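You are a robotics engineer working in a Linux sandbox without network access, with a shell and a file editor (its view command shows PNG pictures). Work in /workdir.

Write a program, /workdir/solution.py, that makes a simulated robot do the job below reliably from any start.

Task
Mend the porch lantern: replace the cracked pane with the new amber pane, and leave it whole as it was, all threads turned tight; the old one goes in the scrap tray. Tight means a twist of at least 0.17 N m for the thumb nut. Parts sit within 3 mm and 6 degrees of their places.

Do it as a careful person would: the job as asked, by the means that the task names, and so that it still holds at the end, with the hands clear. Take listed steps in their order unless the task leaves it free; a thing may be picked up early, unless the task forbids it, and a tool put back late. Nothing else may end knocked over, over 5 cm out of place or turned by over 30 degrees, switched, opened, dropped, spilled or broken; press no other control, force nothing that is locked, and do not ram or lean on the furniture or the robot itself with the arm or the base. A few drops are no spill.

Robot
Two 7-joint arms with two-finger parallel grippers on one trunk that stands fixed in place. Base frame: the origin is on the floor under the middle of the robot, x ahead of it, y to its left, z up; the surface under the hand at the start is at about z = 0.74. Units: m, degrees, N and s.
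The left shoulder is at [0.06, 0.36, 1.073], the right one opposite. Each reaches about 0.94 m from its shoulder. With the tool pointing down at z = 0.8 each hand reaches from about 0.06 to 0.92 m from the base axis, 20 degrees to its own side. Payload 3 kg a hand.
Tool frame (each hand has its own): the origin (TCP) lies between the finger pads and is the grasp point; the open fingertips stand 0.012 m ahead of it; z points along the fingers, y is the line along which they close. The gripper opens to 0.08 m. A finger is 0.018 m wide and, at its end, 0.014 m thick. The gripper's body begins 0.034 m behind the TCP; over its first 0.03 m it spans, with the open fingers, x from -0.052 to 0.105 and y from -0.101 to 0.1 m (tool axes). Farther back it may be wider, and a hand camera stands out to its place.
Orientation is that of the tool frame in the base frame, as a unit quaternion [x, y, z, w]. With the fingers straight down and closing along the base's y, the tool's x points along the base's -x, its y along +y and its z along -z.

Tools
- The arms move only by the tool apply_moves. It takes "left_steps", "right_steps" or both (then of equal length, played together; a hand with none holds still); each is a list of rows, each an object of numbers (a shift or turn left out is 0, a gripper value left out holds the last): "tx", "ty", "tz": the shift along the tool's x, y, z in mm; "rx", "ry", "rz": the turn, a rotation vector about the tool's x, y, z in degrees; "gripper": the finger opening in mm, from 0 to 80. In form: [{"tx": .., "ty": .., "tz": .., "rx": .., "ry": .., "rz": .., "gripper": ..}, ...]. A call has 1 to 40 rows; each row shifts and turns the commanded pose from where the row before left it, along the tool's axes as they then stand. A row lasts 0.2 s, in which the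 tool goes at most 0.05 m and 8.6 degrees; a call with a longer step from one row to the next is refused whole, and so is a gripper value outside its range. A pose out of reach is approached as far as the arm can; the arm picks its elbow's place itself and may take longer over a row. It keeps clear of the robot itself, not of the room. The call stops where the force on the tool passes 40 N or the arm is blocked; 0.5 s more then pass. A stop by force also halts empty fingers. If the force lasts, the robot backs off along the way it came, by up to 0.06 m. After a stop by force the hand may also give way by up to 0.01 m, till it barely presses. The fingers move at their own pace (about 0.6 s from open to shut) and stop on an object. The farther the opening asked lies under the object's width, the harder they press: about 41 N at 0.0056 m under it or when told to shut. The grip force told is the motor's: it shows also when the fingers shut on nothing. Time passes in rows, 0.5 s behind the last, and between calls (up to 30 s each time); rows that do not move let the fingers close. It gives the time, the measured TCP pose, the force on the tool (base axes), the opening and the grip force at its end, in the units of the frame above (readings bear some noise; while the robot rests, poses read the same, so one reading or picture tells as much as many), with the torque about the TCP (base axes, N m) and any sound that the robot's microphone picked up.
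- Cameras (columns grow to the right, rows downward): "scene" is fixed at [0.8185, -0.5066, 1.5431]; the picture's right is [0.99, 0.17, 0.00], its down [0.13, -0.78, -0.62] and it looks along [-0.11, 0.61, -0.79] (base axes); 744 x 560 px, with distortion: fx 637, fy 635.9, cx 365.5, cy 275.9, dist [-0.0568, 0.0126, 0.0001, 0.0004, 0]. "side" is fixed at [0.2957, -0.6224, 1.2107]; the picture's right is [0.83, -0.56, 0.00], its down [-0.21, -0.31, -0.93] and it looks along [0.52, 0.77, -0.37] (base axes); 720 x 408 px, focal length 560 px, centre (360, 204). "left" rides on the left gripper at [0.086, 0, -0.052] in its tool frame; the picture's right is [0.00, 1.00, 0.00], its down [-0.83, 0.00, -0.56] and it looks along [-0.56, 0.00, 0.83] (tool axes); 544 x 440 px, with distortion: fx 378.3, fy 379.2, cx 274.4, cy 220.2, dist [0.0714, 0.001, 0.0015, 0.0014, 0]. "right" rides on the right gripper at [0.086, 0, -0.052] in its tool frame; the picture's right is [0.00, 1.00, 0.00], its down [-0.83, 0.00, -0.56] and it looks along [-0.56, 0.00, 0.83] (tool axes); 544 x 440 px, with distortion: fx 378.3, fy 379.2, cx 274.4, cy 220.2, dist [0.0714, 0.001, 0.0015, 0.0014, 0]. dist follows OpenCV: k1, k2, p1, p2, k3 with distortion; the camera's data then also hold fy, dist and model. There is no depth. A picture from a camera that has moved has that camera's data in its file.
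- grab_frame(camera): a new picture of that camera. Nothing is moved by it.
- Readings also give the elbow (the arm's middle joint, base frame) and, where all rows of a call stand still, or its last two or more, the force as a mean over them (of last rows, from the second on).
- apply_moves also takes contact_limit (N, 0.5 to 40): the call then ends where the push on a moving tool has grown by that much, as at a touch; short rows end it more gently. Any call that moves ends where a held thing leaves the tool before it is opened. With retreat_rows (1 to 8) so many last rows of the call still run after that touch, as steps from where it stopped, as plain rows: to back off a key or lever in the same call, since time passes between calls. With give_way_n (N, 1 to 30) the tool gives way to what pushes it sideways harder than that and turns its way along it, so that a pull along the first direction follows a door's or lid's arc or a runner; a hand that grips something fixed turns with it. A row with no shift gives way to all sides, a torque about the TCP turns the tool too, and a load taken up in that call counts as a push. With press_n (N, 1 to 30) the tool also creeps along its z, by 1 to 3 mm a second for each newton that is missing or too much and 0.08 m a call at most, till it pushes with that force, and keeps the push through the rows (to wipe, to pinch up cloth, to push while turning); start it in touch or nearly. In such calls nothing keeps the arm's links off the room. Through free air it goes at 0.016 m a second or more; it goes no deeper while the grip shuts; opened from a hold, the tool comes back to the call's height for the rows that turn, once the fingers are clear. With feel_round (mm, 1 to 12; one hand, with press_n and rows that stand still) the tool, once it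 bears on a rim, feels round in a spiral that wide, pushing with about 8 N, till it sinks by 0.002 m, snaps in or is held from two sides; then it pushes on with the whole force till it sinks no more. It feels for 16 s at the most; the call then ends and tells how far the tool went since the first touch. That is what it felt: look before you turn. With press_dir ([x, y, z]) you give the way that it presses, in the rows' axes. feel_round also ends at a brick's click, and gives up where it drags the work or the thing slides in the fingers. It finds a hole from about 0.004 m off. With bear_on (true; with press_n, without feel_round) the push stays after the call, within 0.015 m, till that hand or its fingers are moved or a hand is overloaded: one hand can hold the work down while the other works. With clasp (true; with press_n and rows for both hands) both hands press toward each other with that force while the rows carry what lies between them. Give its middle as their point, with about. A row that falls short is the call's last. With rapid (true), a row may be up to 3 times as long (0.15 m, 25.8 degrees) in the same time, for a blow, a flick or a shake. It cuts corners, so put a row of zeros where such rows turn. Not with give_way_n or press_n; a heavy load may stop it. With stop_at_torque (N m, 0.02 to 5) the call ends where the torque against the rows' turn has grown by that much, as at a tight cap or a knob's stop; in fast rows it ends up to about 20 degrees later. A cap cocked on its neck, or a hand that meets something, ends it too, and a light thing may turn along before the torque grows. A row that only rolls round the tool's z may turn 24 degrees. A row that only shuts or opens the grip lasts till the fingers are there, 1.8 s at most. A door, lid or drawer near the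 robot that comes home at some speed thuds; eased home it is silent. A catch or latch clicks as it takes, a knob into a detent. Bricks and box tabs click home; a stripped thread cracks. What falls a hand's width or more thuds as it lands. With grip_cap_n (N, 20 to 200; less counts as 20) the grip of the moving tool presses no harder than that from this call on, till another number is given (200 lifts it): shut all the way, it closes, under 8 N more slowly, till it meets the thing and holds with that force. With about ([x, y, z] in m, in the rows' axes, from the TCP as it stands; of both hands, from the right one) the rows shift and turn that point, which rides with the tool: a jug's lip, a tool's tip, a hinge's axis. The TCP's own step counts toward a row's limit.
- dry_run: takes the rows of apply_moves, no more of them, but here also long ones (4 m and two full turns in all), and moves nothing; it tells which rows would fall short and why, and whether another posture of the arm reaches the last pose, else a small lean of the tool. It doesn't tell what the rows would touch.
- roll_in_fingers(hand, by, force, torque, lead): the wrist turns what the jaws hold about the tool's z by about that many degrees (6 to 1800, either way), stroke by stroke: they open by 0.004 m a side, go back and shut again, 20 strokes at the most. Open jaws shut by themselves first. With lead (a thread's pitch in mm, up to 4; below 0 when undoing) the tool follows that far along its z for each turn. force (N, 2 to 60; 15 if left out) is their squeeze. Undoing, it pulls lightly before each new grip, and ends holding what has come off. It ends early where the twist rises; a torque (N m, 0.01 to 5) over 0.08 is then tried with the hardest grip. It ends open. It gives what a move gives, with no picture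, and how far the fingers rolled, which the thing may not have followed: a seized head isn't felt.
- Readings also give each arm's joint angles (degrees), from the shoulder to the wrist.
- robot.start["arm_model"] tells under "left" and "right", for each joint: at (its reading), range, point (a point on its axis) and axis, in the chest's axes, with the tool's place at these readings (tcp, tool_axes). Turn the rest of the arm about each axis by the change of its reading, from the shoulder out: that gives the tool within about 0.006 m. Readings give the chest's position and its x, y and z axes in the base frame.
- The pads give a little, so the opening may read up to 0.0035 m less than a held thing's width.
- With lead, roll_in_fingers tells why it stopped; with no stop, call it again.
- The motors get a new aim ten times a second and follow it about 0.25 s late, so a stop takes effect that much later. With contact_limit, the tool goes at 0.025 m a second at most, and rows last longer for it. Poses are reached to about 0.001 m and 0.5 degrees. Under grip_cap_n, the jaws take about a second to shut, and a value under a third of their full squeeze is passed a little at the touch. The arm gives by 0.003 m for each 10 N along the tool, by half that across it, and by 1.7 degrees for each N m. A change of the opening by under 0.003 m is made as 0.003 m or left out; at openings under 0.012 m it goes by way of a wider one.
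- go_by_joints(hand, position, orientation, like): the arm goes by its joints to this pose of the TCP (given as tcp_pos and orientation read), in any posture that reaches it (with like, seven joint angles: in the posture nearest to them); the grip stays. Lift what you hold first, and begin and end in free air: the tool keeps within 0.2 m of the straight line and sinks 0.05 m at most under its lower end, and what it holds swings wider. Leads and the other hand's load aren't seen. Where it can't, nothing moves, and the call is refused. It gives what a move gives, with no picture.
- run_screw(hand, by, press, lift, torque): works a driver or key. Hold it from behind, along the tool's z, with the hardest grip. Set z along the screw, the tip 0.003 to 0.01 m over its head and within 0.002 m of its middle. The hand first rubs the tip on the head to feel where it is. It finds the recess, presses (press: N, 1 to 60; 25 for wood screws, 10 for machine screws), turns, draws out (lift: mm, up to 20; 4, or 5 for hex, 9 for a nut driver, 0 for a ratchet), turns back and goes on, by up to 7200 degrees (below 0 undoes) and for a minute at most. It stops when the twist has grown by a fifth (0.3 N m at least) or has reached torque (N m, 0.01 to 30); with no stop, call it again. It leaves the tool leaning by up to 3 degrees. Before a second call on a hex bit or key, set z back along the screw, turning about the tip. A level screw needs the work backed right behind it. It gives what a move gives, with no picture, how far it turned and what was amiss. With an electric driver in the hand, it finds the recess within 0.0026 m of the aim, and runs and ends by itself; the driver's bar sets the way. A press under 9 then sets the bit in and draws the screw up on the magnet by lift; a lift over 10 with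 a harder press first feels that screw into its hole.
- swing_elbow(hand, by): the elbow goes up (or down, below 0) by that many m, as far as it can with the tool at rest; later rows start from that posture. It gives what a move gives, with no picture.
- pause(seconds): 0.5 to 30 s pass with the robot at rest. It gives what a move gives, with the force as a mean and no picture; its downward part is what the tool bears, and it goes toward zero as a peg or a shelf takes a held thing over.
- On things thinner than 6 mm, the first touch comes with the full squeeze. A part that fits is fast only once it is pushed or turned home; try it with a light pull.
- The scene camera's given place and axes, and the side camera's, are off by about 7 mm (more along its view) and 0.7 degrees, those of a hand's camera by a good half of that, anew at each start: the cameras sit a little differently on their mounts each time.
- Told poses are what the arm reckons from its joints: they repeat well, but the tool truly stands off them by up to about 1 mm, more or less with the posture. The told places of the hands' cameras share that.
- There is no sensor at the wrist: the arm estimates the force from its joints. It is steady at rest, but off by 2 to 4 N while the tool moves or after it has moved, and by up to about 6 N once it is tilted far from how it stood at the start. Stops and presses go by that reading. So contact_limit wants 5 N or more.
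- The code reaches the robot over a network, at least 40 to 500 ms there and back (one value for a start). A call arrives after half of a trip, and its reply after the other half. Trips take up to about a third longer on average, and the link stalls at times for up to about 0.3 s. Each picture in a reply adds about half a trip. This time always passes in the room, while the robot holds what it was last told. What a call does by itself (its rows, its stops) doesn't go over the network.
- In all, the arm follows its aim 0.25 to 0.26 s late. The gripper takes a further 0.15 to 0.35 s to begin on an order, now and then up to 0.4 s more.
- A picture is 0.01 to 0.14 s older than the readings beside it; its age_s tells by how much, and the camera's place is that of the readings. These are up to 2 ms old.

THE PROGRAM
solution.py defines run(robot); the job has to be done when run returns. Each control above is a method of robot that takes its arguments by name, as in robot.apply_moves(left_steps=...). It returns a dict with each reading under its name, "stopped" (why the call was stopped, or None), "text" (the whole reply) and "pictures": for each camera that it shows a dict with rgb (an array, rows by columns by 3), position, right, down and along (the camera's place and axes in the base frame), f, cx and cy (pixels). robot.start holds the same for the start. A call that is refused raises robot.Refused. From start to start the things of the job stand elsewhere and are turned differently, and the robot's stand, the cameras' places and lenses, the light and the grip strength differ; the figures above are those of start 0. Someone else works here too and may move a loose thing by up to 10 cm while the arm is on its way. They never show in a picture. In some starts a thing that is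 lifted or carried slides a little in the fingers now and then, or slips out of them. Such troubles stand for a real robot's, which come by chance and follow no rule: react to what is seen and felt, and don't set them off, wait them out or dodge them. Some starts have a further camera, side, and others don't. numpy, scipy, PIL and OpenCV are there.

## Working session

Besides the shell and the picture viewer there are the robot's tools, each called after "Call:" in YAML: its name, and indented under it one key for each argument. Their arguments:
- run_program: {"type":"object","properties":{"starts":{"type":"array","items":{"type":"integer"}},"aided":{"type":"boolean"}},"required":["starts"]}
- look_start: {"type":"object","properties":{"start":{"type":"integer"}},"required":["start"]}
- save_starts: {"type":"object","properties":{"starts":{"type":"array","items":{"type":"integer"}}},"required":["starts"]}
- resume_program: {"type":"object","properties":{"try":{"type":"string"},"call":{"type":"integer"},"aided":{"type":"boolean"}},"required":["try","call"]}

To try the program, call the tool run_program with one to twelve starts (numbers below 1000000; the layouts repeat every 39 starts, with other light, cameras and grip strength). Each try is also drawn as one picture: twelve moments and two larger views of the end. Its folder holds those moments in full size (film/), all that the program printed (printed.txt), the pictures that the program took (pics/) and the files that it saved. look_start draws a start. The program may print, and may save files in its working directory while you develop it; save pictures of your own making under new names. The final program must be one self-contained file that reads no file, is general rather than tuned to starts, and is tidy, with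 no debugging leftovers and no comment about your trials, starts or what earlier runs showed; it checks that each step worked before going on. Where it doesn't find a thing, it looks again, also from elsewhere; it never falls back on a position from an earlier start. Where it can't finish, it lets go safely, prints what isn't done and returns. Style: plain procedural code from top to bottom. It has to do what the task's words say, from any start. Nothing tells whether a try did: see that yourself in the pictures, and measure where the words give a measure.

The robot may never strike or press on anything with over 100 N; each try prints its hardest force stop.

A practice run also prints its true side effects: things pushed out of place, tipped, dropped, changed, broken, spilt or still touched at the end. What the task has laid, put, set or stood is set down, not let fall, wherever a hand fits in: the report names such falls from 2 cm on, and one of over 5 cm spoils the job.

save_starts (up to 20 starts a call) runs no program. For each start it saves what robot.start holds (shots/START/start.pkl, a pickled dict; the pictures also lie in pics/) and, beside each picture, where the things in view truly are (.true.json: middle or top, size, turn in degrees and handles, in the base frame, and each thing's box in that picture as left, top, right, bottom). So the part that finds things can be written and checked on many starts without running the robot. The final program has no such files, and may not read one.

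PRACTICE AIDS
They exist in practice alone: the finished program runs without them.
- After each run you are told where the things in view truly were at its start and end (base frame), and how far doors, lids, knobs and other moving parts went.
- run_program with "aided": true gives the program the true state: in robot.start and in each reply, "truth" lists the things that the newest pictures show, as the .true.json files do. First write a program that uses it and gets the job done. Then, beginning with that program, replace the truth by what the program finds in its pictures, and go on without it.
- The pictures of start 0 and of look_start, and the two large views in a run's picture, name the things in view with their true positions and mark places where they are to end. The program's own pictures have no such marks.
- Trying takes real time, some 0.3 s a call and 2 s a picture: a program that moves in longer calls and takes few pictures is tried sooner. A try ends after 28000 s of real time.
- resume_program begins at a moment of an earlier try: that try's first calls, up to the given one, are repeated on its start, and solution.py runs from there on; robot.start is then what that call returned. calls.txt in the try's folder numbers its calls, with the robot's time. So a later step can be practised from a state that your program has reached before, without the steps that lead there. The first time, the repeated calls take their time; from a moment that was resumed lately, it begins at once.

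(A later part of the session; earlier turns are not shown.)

```bash
cd /workdir; for s in 5 7 8 9 10; do echo "=== $s"; grep -v "changed by as much" runs/015_start$s/log.txt | grep -E "^(lantern|loose|nut up|NUT|nut \[|roof|old out|new up|insert|in t|regrip|tray|new pane|nut on|nut felt|   FEEL)|held thing" | sed -e 's/ Fz/ F/' -e 's/ p\[[^]]*\]//' | cut -c1-130 | uniq; done
```

```text
=== 5
lantern t37 y-0 F-6.2 w0.0331 | roof d[0.0, -0.9, -11.3] y-90 t0 
nut [0.413, 0.061, 0.889] 0
loose t108 y-158 F8.6 w0.0227 | roof d[45.7, -47.4, 3.2] y-91 t0 
nut up t215 y58 F-1.3 w0.0227 | nut d[0.4, -0.3, -8.5] y-25 t0 | roof d[46.4, -46.3, -14.5] y-90 t0 
nut [0.505, -0.032, 0.889] 0
loose t251 y-158 F7.1 w0.0227 | roof d[-46.7, 45.5, 3.3] y-91 t0 
nut up t360 y58 F-0.8 w0.0216 | nut d[-0.2, -1.2, -7.9] y-10 t0 | roof d[-48.2, 42.8, -13.9] y-88 t0 
   STOP 369.4 row 5 (left hand): the held thing left the tool
NUT LOST t369 y0 F2.7 w0.0 | nut d[-0.6, -0.9, -38.1] y-68 t0 
roof up t381 y2 F-2.6 w0.0331 | roof d[0.5, -0.9, -10.3] y-88 t0 
roof over t392 y2 F1.1 w0.0331 | roof d[0.7, 0.1, -10.9] y-88 t1 
tray [0.708, -0.19, 0.752]
old out t426 y92 F-2.4 w0.0025 | pane d[-0.2, -1.1, -41.6] y-88 t0 | frame d[45.8, 0.9, -220.6] y-88 t0 
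tray [0.708, -0.19, 0.752]
new pane [0.755, 0.154, 0.807] 2.0
new up t479 y2 F0.4 w0.0025 | pane d[-0.2, 1.3, -35.6] y2 t3 | stand d[-0.2, 6.3, -148.6] y2 t0 
insert 0 6.1 6.9 stuck False t508 y-88 F1.6 w0.0025 | pane d[0.5, -0.5, -36.7] y-88 t0 | frame d[46.5, 1.5, -143.7] y-87 t0 
in t513 y-88 F2.7 w0.0025 | pane d[0.7, -0.3, -36.6] y-88 t0 | frame d[46.7, 1.7, -44.6] y-87 t0 
roof held t535 y0 F1.0 w0.0634 | roof d[-8.7, 205.7, -192.9] y-87 t0 
roof on t540 y-0 F2.0 w0.0634 | roof d[-17.0, 409.6, -327.6] y-87 t0 | frame d[-9.0, 204.6, -279.6] y-87 t0 
nut [0.389, -0.186, 0.747] 0
nut on t589 y58 F1.8 w0.022 | nut d[0.9, 0.4, -7.4] y-48 t0 
nut [0.457, -0.186, 0.747] 0
   STOP 772.6 row 4 (left hand): the held thing left the tool
nut on t778 y56 F1.5 w0.0 | nut d[-61.8, -126.4, -12.3] y62 t0 
=== 7
lantern t40 y0 F-7.1 w0.033 | roof d[1.1, -0.2, -10.7] y-90 t0 
nut [0.413, 0.061, 0.889] 0
loose t111 y-158 F7.3 w0.0228 | roof d[46.0, -45.4, 2.8] y-90 t0 
nut up t211 y59 F-1.4 w0.0222 | nut d[0.8, 0.2, -8.1] y-16 t0 | roof d[46.8, -44.8, -14.1] y-90 t0 
nut [0.506, -0.03, 0.889] 0
loose t247 y-158 F6.1 w0.0231 | roof d[-46.3, 45.2, 3.7] y-90 t0 
nut up t351 y59 F-2.2 w0.0228 | nut d[-0.4, -0.7, -8.7] y-20 t0 | roof d[-46.4, 45.3, -14.7] y-89 t0 
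roof up t375 y1 F-3.2 w0.033 | roof d[0.4, -0.2, -11.0] y-89 t0 
roof over t385 y1 F-1.7 w0.033 | roof d[0.8, 0.1, -11.1] y-89 t0 
tray [0.708, -0.19, 0.752]
old out t419 y91 F-2.6 w0.0024 | pane d[0.0, 0.7, -42.0] y-89 t0 | frame d[46.0, 1.7, -221.0] y-89 t0 
tray [0.708, -0.19, 0.752]
new pane [0.766, 0.242, 0.807] 3.0
new up t470 y3 F-1.8 w0.0024 | pane d[-0.4, 1.8, -36.5] y3 t3 | stand d[-0.4, 7.8, -149.5] y3 t0 
insert 0 5.7 6.4 stuck False t500 y-89 F-0.5 w0.0024 | pane d[0.1, 0.6, -36.3] y-89 t0 | frame d[46.1, 1.6, -145.3] y-89 t0 
in t505 y-89 F-0.6 w0.0024 | pane d[0.0, 0.5, -36.4] y-89 t0 | frame d[46.0, 1.5, -44.4] y-89 t0 
roof held t528 y0 F-2.3 w0.033 | roof d[-0.4, 0.8, -10.2] y-91 t0 
roof on t533 y2 F-1.3 w0.033 | roof d[-0.5, -0.2, -10.0] y-88 t0 | frame d[-0.5, -0.2, -100.0] y-89 t0 
nut [0.389, -0.186, 0.747] 0
nut on t579 y58 F0.4 w0.0216 | nut d[0.5, -0.2, -7.5] y-54 t1 
   FEEL ['the left tool went since the first touch: [0.0005, -0.0001, -0.0033]']
nut felt t596 y58 F3.7 w0.0216 | nut d[-0.1, -0.1, -7.2] y-55 t0 
nut [0.457, -0.186, 0.747] 0
nut on t752 y58 F-0.3 w0.0225 | nut d[0.6, 0.5, -7.2] y-65 t0 
lantern t867 y9 F-6.7 w0.0327 | roof d[-0.2, -0.2, -10.5] y-90 t0 
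=== 8
lantern t38 y0 F-7.8 w0.033 | roof d[-0.1, -1.0, -11.0] y-90 t0 
nut [0.412, 0.011, 0.889] 0
loose t112 y-158 F8.2 w0.0228 | roof d[47.2, -45.5, 3.4] y-90 t0 
nut up t229 y58 F-1.1 w0.0228 | nut d[0.6, 0.2, -9.2] y-37 t0 | roof d[48.6, -43.8, -15.2] y-87 t0 
nut [0.509, -0.076, 0.889] 0
loose t266 y-158 F5.2 w0.0228 | roof d[-49.0, 43.0, 4.1] y-87 t0 
nut up t372 y58 F-1.4 w0.0224 | nut d[0.0, 0.2, -9.7] y115 t0 | roof d[-48.0, 43.2, -14.7] y-87 t0 
roof up t401 y3 F-3.1 w0.033 | roof d[0.3, -0.3, -10.6] y-87 t0 
roof over t412 y3 F-3.1 w0.033 | roof d[0.2, 0.3, -10.8] y-87 t0 
tray [0.708, -0.24, 0.752]
old out t452 y93 F-1.7 w0.0026 | pane d[-0.2, -1.0, -41.8] y-87 t0 | frame d[45.8, 3.0, -220.8] y-87 t0 
tray [0.708, -0.24, 0.752]
new pane [0.652, 0.191, 0.807] -16.0
new up t507 y-16 F-1.1 w0.0026 | pane d[0.2, 2.6, -37.3] y-16 t3 | stand d[2.2, 7.6, -149.3] y-16 t0 
insert 0 6.0 6.6 stuck False t536 y-87 F0.0 w0.0026 | pane d[0.2, 0.6, -37.2] y-87 t0 | frame d[46.2, 2.6, -146.2] y-87 t0 
in t541 y-87 F-1.5 w0.0026 | pane d[0.9, 0.1, -37.2] y-87 t0 | frame d[45.9, 3.1, -44.2] y-87 t0 
roof held t567 y0 F-3.2 w0.033 | roof d[-0.8, 0.7, -10.5] y-90 t0 
roof on t571 y3 F-2.5 w0.033 | roof d[-0.3, 0.5, -10.8] y-87 t0 | frame d[-1.3, 0.5, -100.8] y-87 t0 
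nut [0.389, -0.235, 0.747] 0
nut on t611 y58 F-0.4 w0.0231 | nut d[0.3, -0.1, -8.9] y-83 t0 
nut [0.458, -0.235, 0.747] 0
nut on t782 y58 F-0.2 w0.0218 | nut d[0.8, 0.0, -7.7] y77 t0 
lantern t959 y9 F-7.8 w0.0327 | roof d[0.3, -0.9, -10.7] y-90 t0 
=== 9
lantern t37 y-0 F-8.3 w0.0329 | roof d[0.3, -0.1, -10.8] y-90 t0 
nut [0.412, 0.06, 0.889] 0
loose t110 y-158 F7.8 w0.0227 | roof d[45.5, -46.5, 3.0] y-90 t0 
nut up t216 y59 F-2.9 w0.023 | nut d[-0.1, -0.6, -8.2] y12 t0 | roof d[45.9, -45.6, -14.2] y-89 t0 
nut [0.505, -0.031, 0.889] 0
loose t252 y-158 F4.9 w0.0227 | roof d[-47.4, 45.0, 2.8] y-89 t0 
nut up t355 y59 F-2.2 w0.023 | nut d[-0.8, -1.5, -7.4] y10 t0 | roof d[-46.8, 44.5, -14.4] y-89 t0 
roof up t382 y1 F-4.0 w0.0329 | roof d[0.2, -0.5, -10.4] y-89 t0 
roof over t392 y1 F-2.8 w0.0329 | roof d[0.5, 0.1, -11.1] y-89 t1 
tray [0.708, -0.19, 0.752]
old out t428 y91 F1.8 w0.0024 | pane d[0.8, 0.0, -42.3] y-89 t0 | frame d[45.8, 1.0, -221.3] y-89 t0 
tray [0.708, -0.19, 0.752]
new pane [0.727, 0.18, 0.807] 26.0
new up t480 y26 F-1.5 w0.0024 | pane d[-1.6, 0.9, -36.6] y26 t3 | stand d[-3.6, 6.9, -148.6] y26 t0 
insert 0 6.8 6.7 stuck False t518 y-89 F-0.6 w0.0024 | pane d[0.4, 0.8, -36.9] y-89 t0 | frame d[46.4, 0.8, -145.9] y-89 t0 
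in t523 y-89 F-0.4 w0.0024 | pane d[0.1, -0.4, -37.0] y-89 t0 | frame d[46.1, 0.6, -44.0] y-89 t0 
roof held t550 y-0 F-3.9 w0.0329 | roof d[0.1, 0.2, -10.3] y-90 t0 
roof on t560 y2 F-2.3 w0.0329 | roof d[0.3, -0.5, -11.1] y-89 t0 | frame d[0.3, 0.5, -101.1] y-89 t0 
nut [0.387, -0.186, 0.747] 0
nut on t596 y58 F-5.4 w0.0216 | nut d[-0.1, -0.6, -10.3] y-54 t0 
   FEEL ['the left tool went since the first touch: [0.0029, -0.0005, -0.0002]']
nut felt t614 y57 F7.8 w0.0216 | nut d[0.4, 0.1, -10.3] y-55 t0 
nut [0.457, -0.186, 0.747] 0
nut on t748 y58 F-0.9 w0.023 | nut d[-0.6, -0.8, -7.9] y-36 t0 
lantern t863 y3 F-8.3 w0.0329 | roof d[-1.1, -0.8, -11.0] y-90 t0 
=== 10
lantern t44 y0 F-6.5 w0.0331 | roof d[0.4, 0.8, -11.4] y-90 t0 
nut [0.512, 0.112, 0.889] 0
loose t118 y-158 F7.6 w0.0226 | roof d[47.3, -45.2, 3.0] y-90 t0 
nut up t224 y58 F1.2 w0.023 | nut d[-0.2, -0.4, -8.1] y10 t0 | roof d[46.8, -44.4, -14.1] y-89 t0 
nut [0.606, 0.023, 0.889] 0
loose t262 y-158 F7.1 w0.0226 | roof d[-47.0, 45.6, 3.5] y-88 t0 
nut up t370 y58 F-0.3 w0.0215 | nut d[0.4, 1.0, -8.3] y-8 t0 | roof d[-47.6, 44.0, -14.3] y-87 t0 
   STOP 372.7 row 4 (left hand): the held thing left the tool
NUT LOST t373 y30 F1.1 w0.0 | nut d[-94.8, -80.6, -178.8] y-48 t0 
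roof up t384 y3 F-3.2 w0.0328 | roof d[-0.9, 0.4, -10.1] y-87 t0 
roof over t395 y3 F-0.9 w0.0328 | roof d[-0.4, 1.0, -9.9] y-87 t1 
tray [0.808, -0.14, 0.752]
old out t430 y93 F-1.4 w0.0023 | pane d[-0.3, 1.0, -42.2] y-87 t0 | frame d[46.7, 4.0, -221.2] y-87 t0 
tray [0.808, -0.14, 0.752]
new pane [0.828, 0.26, 0.807] 1.0
new up t482 y1 F-0.5 w0.0023 | pane d[-0.1, 2.6, -37.3] y1 t3 | stand d[-0.1, 8.6, -149.3] y1 t0 
insert 0 7.2 6.8 stuck False t508 y-87 F1.9 w0.0023 | pane d[0.0, 0.3, -37.1] y-87 t0 | frame d[46.0, 2.3, -145.1] y-87 t0 
in t513 y-87 F1.2 w0.0023 | pane d[0.3, -0.1, -37.3] y-87 t0 | frame d[46.3, 1.9, -44.3] y-87 t0 
roof held t538 y-0 F-1.0 w0.0328 | roof d[-0.3, 0.7, -10.4] y-90 t0 
roof on t548 y3 F0.7 w0.0328 | roof d[-0.1, 0.7, -10.9] y-86 t0 | frame d[-0.1, 0.7, -100.9] y-87 t0 
nut [0.488, -0.134, 0.747] 0
nut on t585 y58 F1.9 w0.0215 | nut d[0.5, 0.1, -7.2] y-53 t0 
nut [0.437, -0.049, 0.747] 0
nut on t723 y58 F0.2 w0.0226 | nut d[0.7, 1.1, -7.2] y52 t0 
lantern t841 y6 F-6.5 w0.0328 | roof d[-0.2, 0.8, -11.1] y-90 t0 
```

```bash
cd /workdir && ls && wc -l src/*.py dev/*.py && cat src/motion.py
```

```text
dev
mont.py
pics
runs
shots
solution.py
src
start0
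summ.py
v
  362 src/job.py
  114 src/motion.py
  129 dev/aid1.py
  101 dev/aid2.py
   39 dev/aidlib.py
   28 dev/arm.py
   65 dev/base.py
   19 dev/e1.py
   25 dev/e2.py
   29 dev/e3.py
   40 dev/e4.py
   35 dev/e5.py
   29 dev/e6.py
   24 dev/e7.py
   33 dev/e8.py
   19 dev/e9.py
    8 dev/pk.py
    7 dev/tile.py
   46 dev/truthsee.py
   19 dev/vis0.py
 1171 total
import cv2
import numpy as np
from scipy.optimize import least_squares
from scipy.spatial.transform import Rotation

TABLE = 0.74
POST_TOP, ROOF_TOP, STUD_TOP, NUT_TOP = TABLE + 0.138, TABLE + 0.142, TABLE + 0.151, TABLE + 0.156
SEAT = TABLE + 0.018
PANE_W, PANE_H, PANE_T = 0.083, 0.119, 0.003
SIDE = 0.046
KNOB, NUT_GRIP = TABLE + 0.176, TABLE + 0.1615
TURNS = (-230.0, 58.0)
UP = np.array([0.0, 0.0, 1.0])
SHOULDER = {"left": np.array([0.06, 0.36]), "right": np.array([0.06, -0.36])}
REST = {"left": (0.42, 0.42, 1.12), "right": (0.42, -0.40, 1.12)}

state = {}


class Failed(Exception):
    pass


def wrap(angle, near=0.0, period=360.0):
    return (angle - near + period / 2) % period - period / 2 + near


def turn(axis, degrees):
    return Rotation.from_euler(axis, degrees, degrees=True).as_matrix()


def rotation(vector):
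    return Rotation.from_rotvec(vector, degrees=True).as_matrix()


def heading(yaw):
    return turn("z", yaw)[:, 0]


def at(xy, z):
    return np.array([xy[0], xy[1], z])


def pointing_down(yaw, lean=(0, 0, 0)):
    return turn("z", yaw) @ np.diag([-1.0, 1.0, -1.0]) @ rotation(lean)


def reading(hand, name):
    return state["now"][hand + "_" + name]


def tool(hand):
    position = np.array(reading(hand, "tcp_pos"), float)
    axes = Rotation.from_quat(reading(hand, "orientation")).as_matrix()
    wrist = reading(hand, "joint angles")[6] * (1 if hand == "left" else -1)
    yaw = wrap(np.degrees(np.arctan2(-axes[0, 1], axes[1, 1])), wrist)
    lean = Rotation.from_matrix(pointing_down(yaw).T @ axes).as_rotvec(degrees=True)
    return position, yaw, lean


def play(hand, rows, **options):
    rows = [{key: float(value) for key, value in row.items()} for row in rows]
    for first in range(0, len(rows), 40):
        state["now"] = state["robot"].apply_moves(**{hand + "_steps": rows[first:first + 40]}, **options)
        if state["now"]["stopped"]:
            log('   STOP', state["now"]["clock"], state["now"]["stopped"].replace('stopped in ','').split(';')[0][:90])
            return True
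    return False


def move(hand, position, yaw=None, lean=(0, 0, 0), step=0.04, opening=None, **options):
    start, yaw0, lean0 = tool(hand)
    shift = np.asarray(position) - start
    swing = 0.0 if yaw is None else yaw - yaw0
    tip = np.asarray(lean) - lean0
    count = int(max(np.linalg.norm(shift) / step, np.hypot(swing, np.linalg.norm(tip)) / 7.5)) + 1
    rows, axes = [], pointing_down(yaw0, lean0)
    for part in np.arange(1, count + 1) / count:
        goal = pointing_down(yaw0 + part * swing, lean0 + part * tip)
        values = [*axes.T @ shift * 1000 / count, *Rotation.from_matrix(axes.T @ goal).as_rotvec(degrees=True)]
        rows.append(dict(zip(("tx", "ty", "tz", "rx", "ry", "rz"), values)))
        axes = goal
    if opening is not None:
        rows[0]["gripper"] = opening
    return play(hand, rows, **options)


def settle(hand, position, yaw, lean=(0, 0, 0), within=0.0007, **options):
    if move(hand, position, yaw, lean, **options):
        return False
    for attempt in range(8):
        here, yaw_now, lean_now = tool(hand)
        miss = np.linalg.norm(here - position)
        if miss < within and np.linalg.norm([yaw_now - yaw, *(lean_now - lean)]) < 0.45:
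            break
        move(hand, here + 0.6 * (position - here), yaw_now + 0.6 * (yaw - yaw_now), lean_now + 0.6 * (lean - lean_now))
    state.setdefault('miss',[]).append(attempt)
    return miss < 0.003


def shift(hand, by, step=0.02, **options):
    count = int(np.linalg.norm(by) / step) + 1
    values = pointing_down(*tool(hand)[1:]).T @ np.asarray(by) * 1000 / count
    return play(hand, [dict(zip(("tx", "ty", "tz"), values))] * count, **options)


def spin(hand, degrees, rate=24.0, **options):
    count = int(np.ceil(abs(degrees) / rate))
    return play(hand, [{"rz": -degrees / count}] * count, **options)


def grip(hand, opening):
    play(hand, [{"gripper": opening}])
    return reading(hand, "gripper_width")
```

```bash
cd /workdir && cat src/job.py
```

```text
def look(hand, point, yaw, height, opening=None, angle=28.0):
    back = height * np.tan(np.radians(angle)) - 0.086
    travel(hand, point + (height - 0.052) * UP - back * heading(yaw), yaw, opening=opening)
    return picture(hand)


def travel(hand, position, yaw, step=0.04, opening=None, over=0.96):
    here, yaw_now, _ = tool(hand)
    height = max(here[2], position[2], over)
    if here[2] < height - 0.005 and move(hand, at(here, height), yaw_now, step=step):
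        return True
    if move(hand, at(position, height), yaw, step=step, opening=opening):
        return True
    return position[2] < height - 0.005 and move(hand, position, yaw, step=step, contact_limit=15)


def rest(hand):
    travel(hand, np.array(REST[hand]), 0.0)


def holding(hand, least):
    return reading(hand, "gripper_width") > least


def take(hand, position, yaw, lean=(0, 0, 0), above=0.03):
    back = pointing_down(yaw, lean)[:, 2] * above
    if not settle(hand, position - back, yaw, lean) or move(hand, position, yaw, lean, contact_limit=10):
        return 0.0
    return grip(hand, 0)


def let_go(hand, opening, rise=0.04):
    grip(hand, opening)
    shift(hand, rise * UP)


def stud_place(lantern, corner):
    return at(lantern, 0) + turn("z", lantern[2]) @ np.array([-SIDE, SIDE, 0]) * corner


def find_lantern(hand, roofed=True):
    x, y, yaw = state["lantern"]
    for view_yaw, height in ((0, 0.17), (0, 0.3), (-50, 0.25), (50, 0.25), (0, 0.2)):
        view = look(hand, at((x, y), ROOF_TOP), view_yaw, height)
        found = see_roof(view, (x, y), POST_TOP) if roofed else see_frame(view, (x, y))
        if found is not None:
            if np.hypot(found[0] - x, found[1] - y) > 0.02 or height > 0.2:
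                view = look(hand, at(found, ROOF_TOP), 0, 0.17)
                found = see_roof(view, found, POST_TOP) if roofed else see_frame(view, found)
        if found is not None:
            state["lantern"] = np.array([found[0], found[1], wrap(found[2], yaw, 180)])
            return state["lantern"]
    raise Failed("the lantern is not to be seen")


def move_lantern(hand, goal, lift=0.007):
    for attempt in range(6):
        lantern = find_lantern(hand)
        swing = wrap(goal[2] - lantern[2])
        if np.linalg.norm(lantern[:2] - goal[:2]) < 0.002 and abs(swing) < 2:
            return
        grip(hand, 64)
        if 0.028 < take(hand, at(lantern, KNOB), -swing / 2, above=0.035) < 0.037:
            shift(hand, lift * UP, step=0.004)
            if not move(hand, at(goal, KNOB + lift), swing / 2, step=0.015):
                settle(hand, at(goal, KNOB + lift), swing / 2)
            note('lantern', hand, 'lantern roof')
            shift(hand, -lift * UP, step=0.003)
            here, yaw, _ = tool(hand)
            state["lantern"] = np.array([here[0], here[1], lantern[2] + yaw + swing / 2])
        let_go(hand, 64)
    raise Failed("the lantern could not be moved")


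def unscrew(corner):
    hand = "left"
    lantern = find_lantern(hand)
    view = look(hand, at(stud_place(lantern, corner), NUT_TOP), -90, 0.12, opening=34)
    nut = see_nut(view, at(stud_place(lantern, corner), NUT_TOP))
    height = NUT_GRIP
    take(hand, at(nut, height), TURNS[0], above=0.015)
    shift(hand, -0.003 * UP)
    spin(hand, 72, rate=4)
    note('loose', hand, 'lantern roof', cam='scene')
    grip(hand, 31)
    spin(hand, -72)
    for stroke in range(10):
        move(hand, at(nut, height), TURNS[0])
        grip(hand, 0)
        spin(hand, TURNS[1] - TURNS[0], stop_at_torque=0.25)
        note(f'u{stroke}', hand, 'thumb nut', 'lantern roof', cam='scene')
        grip(hand, 31)
        height = min(height + 0.0005, TABLE + 0.1635)
        if stroke < 9:
            spin(hand, TURNS[0] - tool(hand)[1])
    settle(hand, at(nut, height), tool(hand)[1])
    grip(hand, 0)
    shift(hand, 0.016 * UP, step=0.004)
    note('nut up', hand, 'thumb nut', 'lantern roof')


def park_nut(place):
    hand = "left"
    if travel(hand, at(place, TABLE + 0.035), 0, step=0.03, over=0.925) or not holding(hand, 0.018):
        note('NUT LOST', hand, 'thumb nut')
        return False
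    move(hand, at(place, TABLE + 0.008), 0, contact_limit=8)
    let_go(hand, 40)
    return True


def fetch_nut(place):
    hand = "left"
    for attempt in range(5):
        view = look(hand, at(place, TABLE), 0, 0.3, opening=50)
        nut = see_nut(view, at(place, TABLE + 0.014))
        if nut is None:
            view = look(hand, at(state["lantern"], TABLE), -90, 0.45, opening=50)
            nut = see_nut(view, at(place, TABLE + 0.014))
        view = look(hand, nut, 0, 0.13)
        place = nut = see_nut(view, nut)
        first = take(hand, at(nut, TABLE + 0.015), -45, above=0.02)
        grip(hand, 34)
        spin(hand, 90)
        second = grip(hand, 0)
        note(f'nut gripped {first} {second}', hand, 'thumb nut')
        if not move(hand, at(nut, 0.96), 45, step=0.03) and holding(hand, 0.018):
            return
        note('NUT LOST', hand, 'thumb nut')
    raise Failed("a nut could not be picked up")


def take_roof(roof, level):
    hand = "left"
    grip(hand, 64)
    yaw = wrap(roof[2], 0, 90)
    return 0.028 < take(hand, at(roof, level + KNOB - POST_TOP), yaw, above=0.035) < 0.037


def roof_off(place):
    hand = "left"
    take_roof(find_lantern(hand), POST_TOP)
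    shift(hand, 0.02 * UP, step=0.005)
    note('roof up', hand, 'lantern roof')
    travel(hand, at(place, TABLE + 0.065), tool(hand)[1], step=0.03)
    note('roof over', hand, 'lantern roof')
    move(hand, at(place, TABLE + 0.03), tool(hand)[1], contact_limit=8)
    let_go(hand, 64)


def find_tray(guess):
    view = look("right", at(guess, TABLE), 0, 0.33, angle=30)
    return see_tray(view, guess)


def scrap_pane(tray_guess):
    hand = "right"
    tray = find_tray(tray_guess)
    lantern = find_lantern(hand, roofed=False)
    yaw = wrap(lantern[2] + 90, 90)
    slot = at(lantern, POST_TOP) - SIDE * heading(lantern[2])
    view = look(hand, slot, yaw, 0.15, opening=24)
    lantern = see_frame(view, lantern)
    slot = at(lantern, SEAT + PANE_H) - SIDE * heading(lantern[2])
    take(hand, slot - 0.017 * UP, yaw)
    note('old gripped', hand, 'cracked pane')
    shift(hand, 0.175 * UP, step=0.008)
    note('old out', hand, 'cracked pane', 'lantern frame')
    ahead = heading(wrap(tray[2], 0, 180))
    yaw, lean = wrap(tray[2], 0, 180) + 90, np.array([15.0, 0, 0])
    move(hand, at(slot + (0.05, -0.2, 0), 1.035), yaw, step=0.03)
    view = picture(hand)
    length = held_pane(view)[2]
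    note('old held', hand, 'cracked pane')
    move(hand, at(tray, 1.0), yaw, step=0.03)
    tray = see_tray(picture(hand), tray)
    if pointing_down(yaw, lean)[:, 2] @ ahead < 0:
        lean = -lean
    along = pointing_down(yaw, lean)[:, 2]
    across = np.cos(np.radians(15)) * ahead + np.sin(np.radians(15)) * UP
    foot = at(tray, TABLE + 0.004) + 0.068 * ahead
    settle(hand, foot - length * along + 0.03 * UP, yaw, lean, step=0.03)
    move(hand, foot - length * along - 0.002 * UP, yaw, lean, contact_limit=8)
    grip(hand, 70)
    for slope in np.radians([40, 50, 60, 70, 78]):
        top = foot + PANE_H * (np.cos(slope) * UP - np.sin(slope) * ahead)
        move(hand, top + 0.033 * across + 0.006 * along, yaw, lean, step=0.006)
        if slope > 1.2:
            note('lay', hand, 'cracked pane')
    shift(hand, -0.008 * ahead, step=0.002)
    shift(hand, 0.08 * UP)
    look(hand, at(tray, TABLE), 0, 0.28)
    note('laid', hand, 'cracked pane', 'scrap tray')


def take_new_pane(guess):
    hand = "left"
    view = look(hand, at(guess, TABLE + 0.06), 0, 0.35, opening=30, angle=30)
    top, yaw, lean = see_new_pane(view, guess)
    view = look(hand, top, yaw, 0.15, angle=34)
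    top, yaw, lean = see_new_pane(view, top)
    along = pointing_down(yaw, lean)[:, 2]
    take(hand, top + 0.022 * along, yaw, lean, above=0.04)
    note('new gripped', hand, 'amber pane')
    shift(hand, -0.06 * along, step=0.008)
    note('new up', hand, 'amber pane', 'pane stand')
    move(hand, at(top - (0.02, 0, 0), 1.04), yaw, step=0.03)


def regrip_pane(place, yaw, length):
    hand = "left"
    travel(hand, at(place, TABLE + length + 0.012), yaw, step=0.03, over=1.04)
    move(hand, at(place, TABLE + length - 0.003), yaw, contact_limit=8)
    grip(hand, 12)
    settle(hand, at(place, TABLE + PANE_H - 0.02), yaw)
    grip(hand, 0)
    note('regrip', hand, 'amber pane')
    shift(hand, 0.18 * UP)


def glaze(clear):
    hand = "left"
    for attempt in range(5):
        lantern = state["lantern"]
        yaw = wrap(lantern[2] - 90, -90)
        travel(hand, at(clear, 1.04), yaw, step=0.03)
        held = held_pane(picture(hand))
        note('new held', hand, 'amber pane')
        if attempt:
            regrip_pane(clear, yaw, held[2])
            held = held_pane(picture(hand))
        for height in (STUD_TOP + 0.01, POST_TOP + 0.004):
            for repeat in range(2):
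                slot = at(lantern, height) - SIDE * heading(lantern[2])
                yaw = wrap(lantern[2] - 90, -90)
                settle(hand, slot - pointing_down(yaw) @ held, yaw, within=0.0004)
                if repeat == 0:
                    lantern = state["lantern"] = see_frame(picture(hand), lantern)
        z = tool(hand)[0][2]
        shift(hand, -0.006 * UP, step=0.002)
        before = tool(hand)[0][2]
        wiggle = [(0, 1), (0, -1), (0, -1), (0, 1), (1, 1), (0, -1), (0, -1), (-1, 0), (-1, 0), (0, 1), (0, 1), (1, -1)]
        play(hand, [{"tx": 1.0 * a, "ty": 1.6 * b} for a, b in wiggle for _ in range(1)])
        after = tool(hand)[0][2]
        stuck = shift(hand, -0.012 * UP, contact_limit=7)
        note(f'insert {attempt} {(z-before)*1000:.1f} {(z-after)*1000:.1f} stuck {stuck}', hand, 'amber pane', 'lantern frame')
        if not stuck:
            low = max(SEAT + held[2] - 0.002, STUD_TOP - 0.032)
            shift(hand, (low - tool(hand)[0][2]) * UP, contact_limit=12)
            note('in', hand, 'amber pane', 'lantern frame')
            let_go(hand, 24)
            return
        shift(hand, 0.04 * UP, step=0.008)
    raise Failed("the new pane would not go into its slots")


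def roof_on(place):
    hand = "left"
    lantern = find_lantern(hand, roofed=False)
    note('glazed', hand, 'amber pane', grab=False)
    view = look(hand, at(place, TABLE), 0, 0.25)
    roof = see_roof(view, place, TABLE)
    take_roof(roof, TABLE)
    travel(hand, at(lantern, 0.96), 0, step=0.03)
    offset, twist = held_roof(picture(hand))
    note('roof held', hand, 'lantern roof')
    yaw = wrap(lantern[2] - twist, 0, 180)
    goal = at(lantern, POST_TOP) - pointing_down(yaw) @ offset
    settle(hand, goal + 0.018 * UP, yaw, within=0.0005)
    move(hand, goal - 0.004 * UP, yaw, contact_limit=8)
    if tool(hand)[0][2] > goal[2] + 0.004:
        feel(hand, 4)
    note('roof on', hand, 'lantern roof', 'lantern frame')
    let_go(hand, 64)


def screw_on(corner):
    hand = "left"
    lantern = find_lantern(hand)
    stud = at(stud_place(lantern, corner), STUD_TOP)
    stud = see_stud(look(hand, stud, 0, 0.12), stud)
    note('nut held', hand, 'thumb nut', grab=False)
    settle(hand, at(stud, STUD_TOP + 0.022), TURNS[1], within=0.0005)
    move(hand, at(stud, STUD_TOP + 0.006), TURNS[1], contact_limit=8)
    note('nut on', hand, 'thumb nut')
    if tool(hand)[0][2] > STUD_TOP + 0.0135:
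        feel(hand, 3)
        note('nut felt', hand, 'thumb nut')
        stud = tool(hand)[0]
    height = tool(hand)[0][2]
    for stroke in range(16):
        shift(hand, -0.002 * UP)
        stopped = spin(hand, TURNS[0] - TURNS[1], stop_at_torque=0.22)
        note(f's{stroke}', hand, 'thumb nut', 'lantern roof', cam='scene')
        grip(hand, 31)
        height = max(height - 0.0008, NUT_GRIP)
        move(hand, at(stud, height))
        spin(hand, TURNS[1] - tool(hand)[1])
        move(hand, at(stud, height), TURNS[1])
        grip(hand, 0)
        if stopped:
            shift(hand, -0.003 * UP)
            stopped = spin(hand, -90, rate=3, stop_at_torque=0.3)
            note(f'slow {stopped}', hand, 'thumb nut', 'lantern roof', cam='scene')
            grip(hand, 31)
            move(hand, at(stud, height))
            if stopped or stroke > 7:
                break
            move(hand, at(stud, height), TURNS[1])
            grip(hand, 0)
    let_go(hand, 31)


def mend():
    travel("right", np.array([0.52, -0.28, 1.15]), 0)
    picture("right")
    travel("left", np.array([0.55, 0.12, 1.15]), 0)
    home = see_roof(picture("left"), (0.73, 0.05), POST_TOP)
    travel("left", np.array([0.42, 0.42, 1.2]), -90)
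    picture("left")
    state["lantern"] = home
    work = np.array([home[0] - 0.22, np.clip(home[1] - 0.03, -0.05, 0.07), home[2]])
    carrier = min(SHOULDER, key=lambda hand: np.linalg.norm(SHOULDER[hand] - home[:2]))
    rest("right")
    move_lantern(carrier, work)
    rest("left")
    for yaw in (-30, 30, 90, 140):
        look("right", at(work, ROOF_TOP), yaw, 0.2)
    rest("right")
    for yaw in (30, -30, -90, -150):
        look("left", at(work, ROOF_TOP), yaw, 0.2)
    nut_places = {1: work[:2] + (-0.07, -0.2), -1: work[:2] + (0.0, -0.2)}
    roof_place = work[:2] + (-0.03, 0.25)
    for corner in (1, -1):
        unscrew(corner)
        park_nut(nut_places[corner])
    roof_off(roof_place)
    rest("left")
    scrap_pane(home[:2] + (0.03, -0.22))
    rest("right")
    take_new_pane(home[:2] + (0.0, 0.16))
    glaze(work[:2] + (-0.13, 0.0))
    roof_on(roof_place)
    for corner in (1, -1):
        fetch_nut(nut_places[corner])
        screw_on(corner)
    if carrier != "left":
        rest("left")
    move_lantern(carrier, home)
    rest(carrier)


def run(robot):
    state.update(robot=robot, now=robot.start)
    try:
        mend()
    except Exception as trouble:
        import traceback
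        print("Not done:", traceback.format_exc()[-600:])
    print("DONE", state["now"]["clock"])
```

```bash
cd /workdir && cat dev/truthsee.py dev/vis0.py dev/pk.py dev/tile.py; ls runs; ls runs/015_start2 | head -100; df -h /workdir
```

```text
import pickle, sys
def log(*a):
    with open('log.txt','a') as f: print(*a,file=f)
def picture(c,name=None):
    r=state['robot'].grab_frame(camera=c); state['n']=state.get('n',0)+1
    f=sys._getframe(1)
    while f.f_code.co_name in('look','note'): f=f.f_back
    if c!='scene': pickle.dump({**state['now'],**r},open(f"{state['n']:03d}_{name or f.f_code.co_name}.pkl",'wb'))
    state['last']=r; r['hand']=c
    return r
def truth(r,name): return [t for t in r.get('truth',[]) if t['name']==name and 'centre' in t]
def near(r,name,p):
    ts=truth(r,name)
    return min(ts,key=lambda t:np.linalg.norm(np.array(t['centre'])[:len(p)]-p)) if ts else None
def note(tag,h,*names,cam=None,grab=True):
    r=picture(cam or h,'n_'+tag.replace(' ','_')[:10]) if grab else state['last']
    p,y,l=tool(h); ts=[near(r,n,p) for n in names]
    log(f"{tag} t{state['now']['clock']:.0f} p{np.round(p,4).tolist()} y{y:.0f} Fz{reading(h,'wrist_force')[2]} w{reading(h,'gripper_width')}",*[f"| {t['name'].split()[-1]} d{np.round((np.array(t['centre'])-p)*1000,1).tolist()} y{t['yaw']:.0f} t{t['tilt']}" if t else '| none' for t in ts], [l for l in state['now']['text'].split('\n') if 'sound' in l] or '')
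def feel(h,mm,n=8):
    state['now']=state['robot'].apply_moves(**{h+'_steps':[{}]*3},press_n=n,feel_round=mm)
    log('   FEEL',[l[:150] for l in state['now']['text'].split('\n') if not l.startswith(('left','right','chest','clock'))])
def xyy(t): return None if t is None else np.array([t['centre'][0],t['centre'][1],wrap(t['yaw']+90)])
def see_roof(v,g,level): return xyy(near(v,'lantern roof',np.array(g[:2])))
def see_frame(v,g):
    t=near(v,'lantern frame',np.array(g[:2]))
    if t is None: log('no frame'); return state['lantern']
    return xyy(t)
def see_nut(v,g):
    ts=[t for t in truth(v,'thumb nut') if abs(t['centre'][2]-g[2])<0.05]
    if not ts: return None
    t=min(ts,key=lambda t:np.linalg.norm(t['centre']-g)); log('nut',t['centre'],t['tilt']); return np.array(t['centre'])+0.007*UP
def see_stud(v,g):
    t=near(v,'lantern frame',g[:2]) or near(v,'lantern roof',g[:2]); L=xyy(t)
    return at(min((stud_place(L,c) for c in(1,-1)),key=lambda s:np.linalg.norm(s[:2]-g[:2])),STUD_TOP)
def see_tray(v,g):
    t=near(v,'scrap tray',np.array(g[:2])); log('tray',t and t['centre']); return g if t is None else xyy(t)
def see_new_pane(v,g):
    t=[t for t in truth(v,'amber pane') if 0.8<t['centre'][2]<0.812][0]; y=wrap(t['yaw'],0,180); lean=np.array([-3.,0,0]); log('new pane',t['centre'],t['yaw'])
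    return t['centre']-0.0595*pointing_down(y,lean)[:,2],y,lean
def held_pane(v):
    h=v['hand']; p,y,l=tool(h); t=near(v,'cracked pane' if h=='right' else 'amber pane',p); o=pointing_down(y,l).T@(t['centre']-p)
    return np.array([o[0],0,o[2]+0.0595])
def held_roof(v):
    p,y,l=tool('left'); t=near(v,'lantern roof',p)
    return pointing_down(y,l).T@(t['centre']-p-0.027*UP), t['yaw']+90-y
import numpy as np,cv2,pickle
def cam(p): return dict(rgb=p['rgb'],pos=np.array(p['position']),R=np.column_stack([p['right'],p['down'],p['along']]),f=np.array([p['f'],p.get('fy',p['f'])]),c=np.array([p['cx'],p['cy']]),dist=np.array(p.get('dist',np.zeros(5))))
def project(c,P):
    X=(P-c['pos'])@c['R']; z=np.maximum(X[...,2],1e-3); x=X[...,0]/z;y=X[...,1]/z; k1,k2,p1,p2,k3=c['dist']
    r2=np.minimum(x*x+y*y,2); k=1+r2*(k1+r2*(k2+r2*k3))
    return np.stack([x*k+2*p1*x*y+p2*(r2+2*x*x),y*k+p1*(r2+2*y*y)+2*p2*x*y],-1)*c['f']+c['c']
def ortho(c,z,xr,yr,res):
    X,Y=np.meshgrid(np.arange(xr[1],xr[0],-res),np.arange(yr[1],yr[0],-res),indexing='ij')
    uv=project(c,np.stack([X,Y,0*X+z],-1)).astype(np.float32)
    return cv2.remap(c['rgb'],uv[...,0],uv[...,1],cv2.INTER_LINEAR)
if __name__=='__main__':
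    ims=[]
    for s,L in ((7,(0.678,0.045)),(6,(0.778,0.095)),(13,(0.728,0.045)),(33,(0.678,-0.005))):
        d=pickle.load(open(f'shots/{s}/start.pkl','rb'))
        o=ortho(cam(d['pictures']['scene']),0.74,(0.1,1.1),(-0.6,0.8),0.002)[:,:,::-1].copy()
        for x in np.arange(0.1,1.1,0.1): cv2.line(o,(0,int((1.1-x)/0.002)),(700,int((1.1-x)/0.002)),(0,255,255),1); cv2.putText(o,'%.1f'%x,(0,int((1.1-x)/0.002)),0,0.4,(0,255,255))
        for y in np.arange(-0.6,0.8,0.2): cv2.putText(o,'|%.1f'%y,(int((0.8-y)/0.002),12),0,0.4,(0,255,255))
        cv2.putText(o,f'{s} {L}',(300,490),0,0.6,(0,255,0)); ims.append(o)
    cv2.imwrite('v/t.png',np.vstack([np.hstack(ims[:2]),np.hstack(ims[2:])]))
import sys,cv2,numpy as np,pickle
out=sys.argv[1]; n=int(sys.argv[2]); sc=float(sys.argv[3]); ims=[]
for f in sys.argv[4:]:
    d=pickle.load(open(f,'rb')); im=list(d['pictures'].values())[0]['rgb'][:,:,::-1]
    im=cv2.resize(im,(int(544*sc),int(440*sc)),interpolation=cv2.INTER_CUBIC if sc>1 else cv2.INTER_AREA)
    cv2.putText(im,f.split('/')[-1][:-4],(5,18),0,0.55,(0,255,255),1); ims.append(im)
while len(ims)%n: ims.append(ims[0]*0)
cv2.imwrite(out,np.vstack([np.hstack(ims[i:i+n]) for i in range(0,len(ims),n)]))
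import sys,cv2,numpy as np
out=sys.argv[1]; n=int(sys.argv[2]); sc=float(sys.argv[3]); ims=[]
for f in sys.argv[4:]:
    im=cv2.imread(f); im=cv2.resize(im,(int(544*sc),int(440*sc)),interpolation=cv2.INTER_CUBIC if sc>1 else cv2.INTER_AREA)
    cv2.putText(im,f.split('/')[-1][:-4],(5,18),0,0.55,(0,255,255),1); ims.append(im)
while len(ims)%n: ims.append(ims[0]*0)
cv2.imwrite(out,np.vstack([np.hstack(ims[i:i+n]) for i in range(0,len(ims),n)]))
003_start1
004_start1
005_start1
006_start1
007_start1
008_start1
009_start1
009_start2
009_start3
009_start4
010_start5
011_start5
012_start1
013_start2
014_start2
014_start3
014_start6
015_start10
015_start11
015_start2
015_start4
015_start5
015_start7
015_start8
015_start9
001_mend.pkl
002_mend.pkl
003_mend.pkl
004_find_lantern.pkl
005_n_lantern.pkl
006_find_lantern.pkl
007_n_lantern.pkl
008_find_lantern.pkl
009_mend.pkl
010_mend.pkl
011_mend.pkl
012_mend.pkl
013_mend.pkl
014_mend.pkl
015_mend.pkl
016_mend.pkl
017_find_lantern.pkl
018_unscrew.pkl
030_n_nut_up.pkl
031_find_lantern.pkl
032_unscrew.pkl
044_n_nut_up.pkl
045_find_lantern.pkl
046_n_roof_up.pkl
047_n_roof_over.pkl
048_find_tray.pkl
049_find_lantern.pkl
050_scrap_pane.pkl
051_n_old_grippe.pkl
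052_n_old_out.pkl
053_scrap_pane.pkl
054_n_old_held.pkl
055_scrap_pane.pkl
056_n_lay.pkl
057_n_lay.pkl
058_scrap_pane.pkl
059_n_laid.pkl
060_take_new_pane.pkl
061_take_new_pane.pkl
062_n_new_grippe.pkl
063_n_new_up.pkl
064_glaze.pkl
065_n_new_held.pkl
066_glaze.pkl
067_glaze.pkl
068_n_insert_0_6.pkl
069_n_in.pkl
070_find_lantern.pkl
071_roof_on.pkl
072_roof_on.pkl
073_n_roof_held.pkl
074_n_roof_on.pkl
075_fetch_nut.pkl
076_fetch_nut.pkl
077_n_nut_grippe.pkl
078_find_lantern.pkl
079_screw_on.pkl
080_n_nut_on.pkl
092_fetch_nut.pkl
093_fetch_nut.pkl
094_n_nut_grippe.pkl
095_find_lantern.pkl
096_screw_on.pkl
097_n_nut_on.pkl
109_find_lantern.pkl
110_find_lantern.pkl
111_n_lantern.pkl
112_find_lantern.pkl
calls.txt
film
film.png
log.txt
pics
printed.txt
solution.py
Filesystem      Size  Used Avail Use% Mounted on
/dev/vda        252G  3.0G   79G   4% /
```

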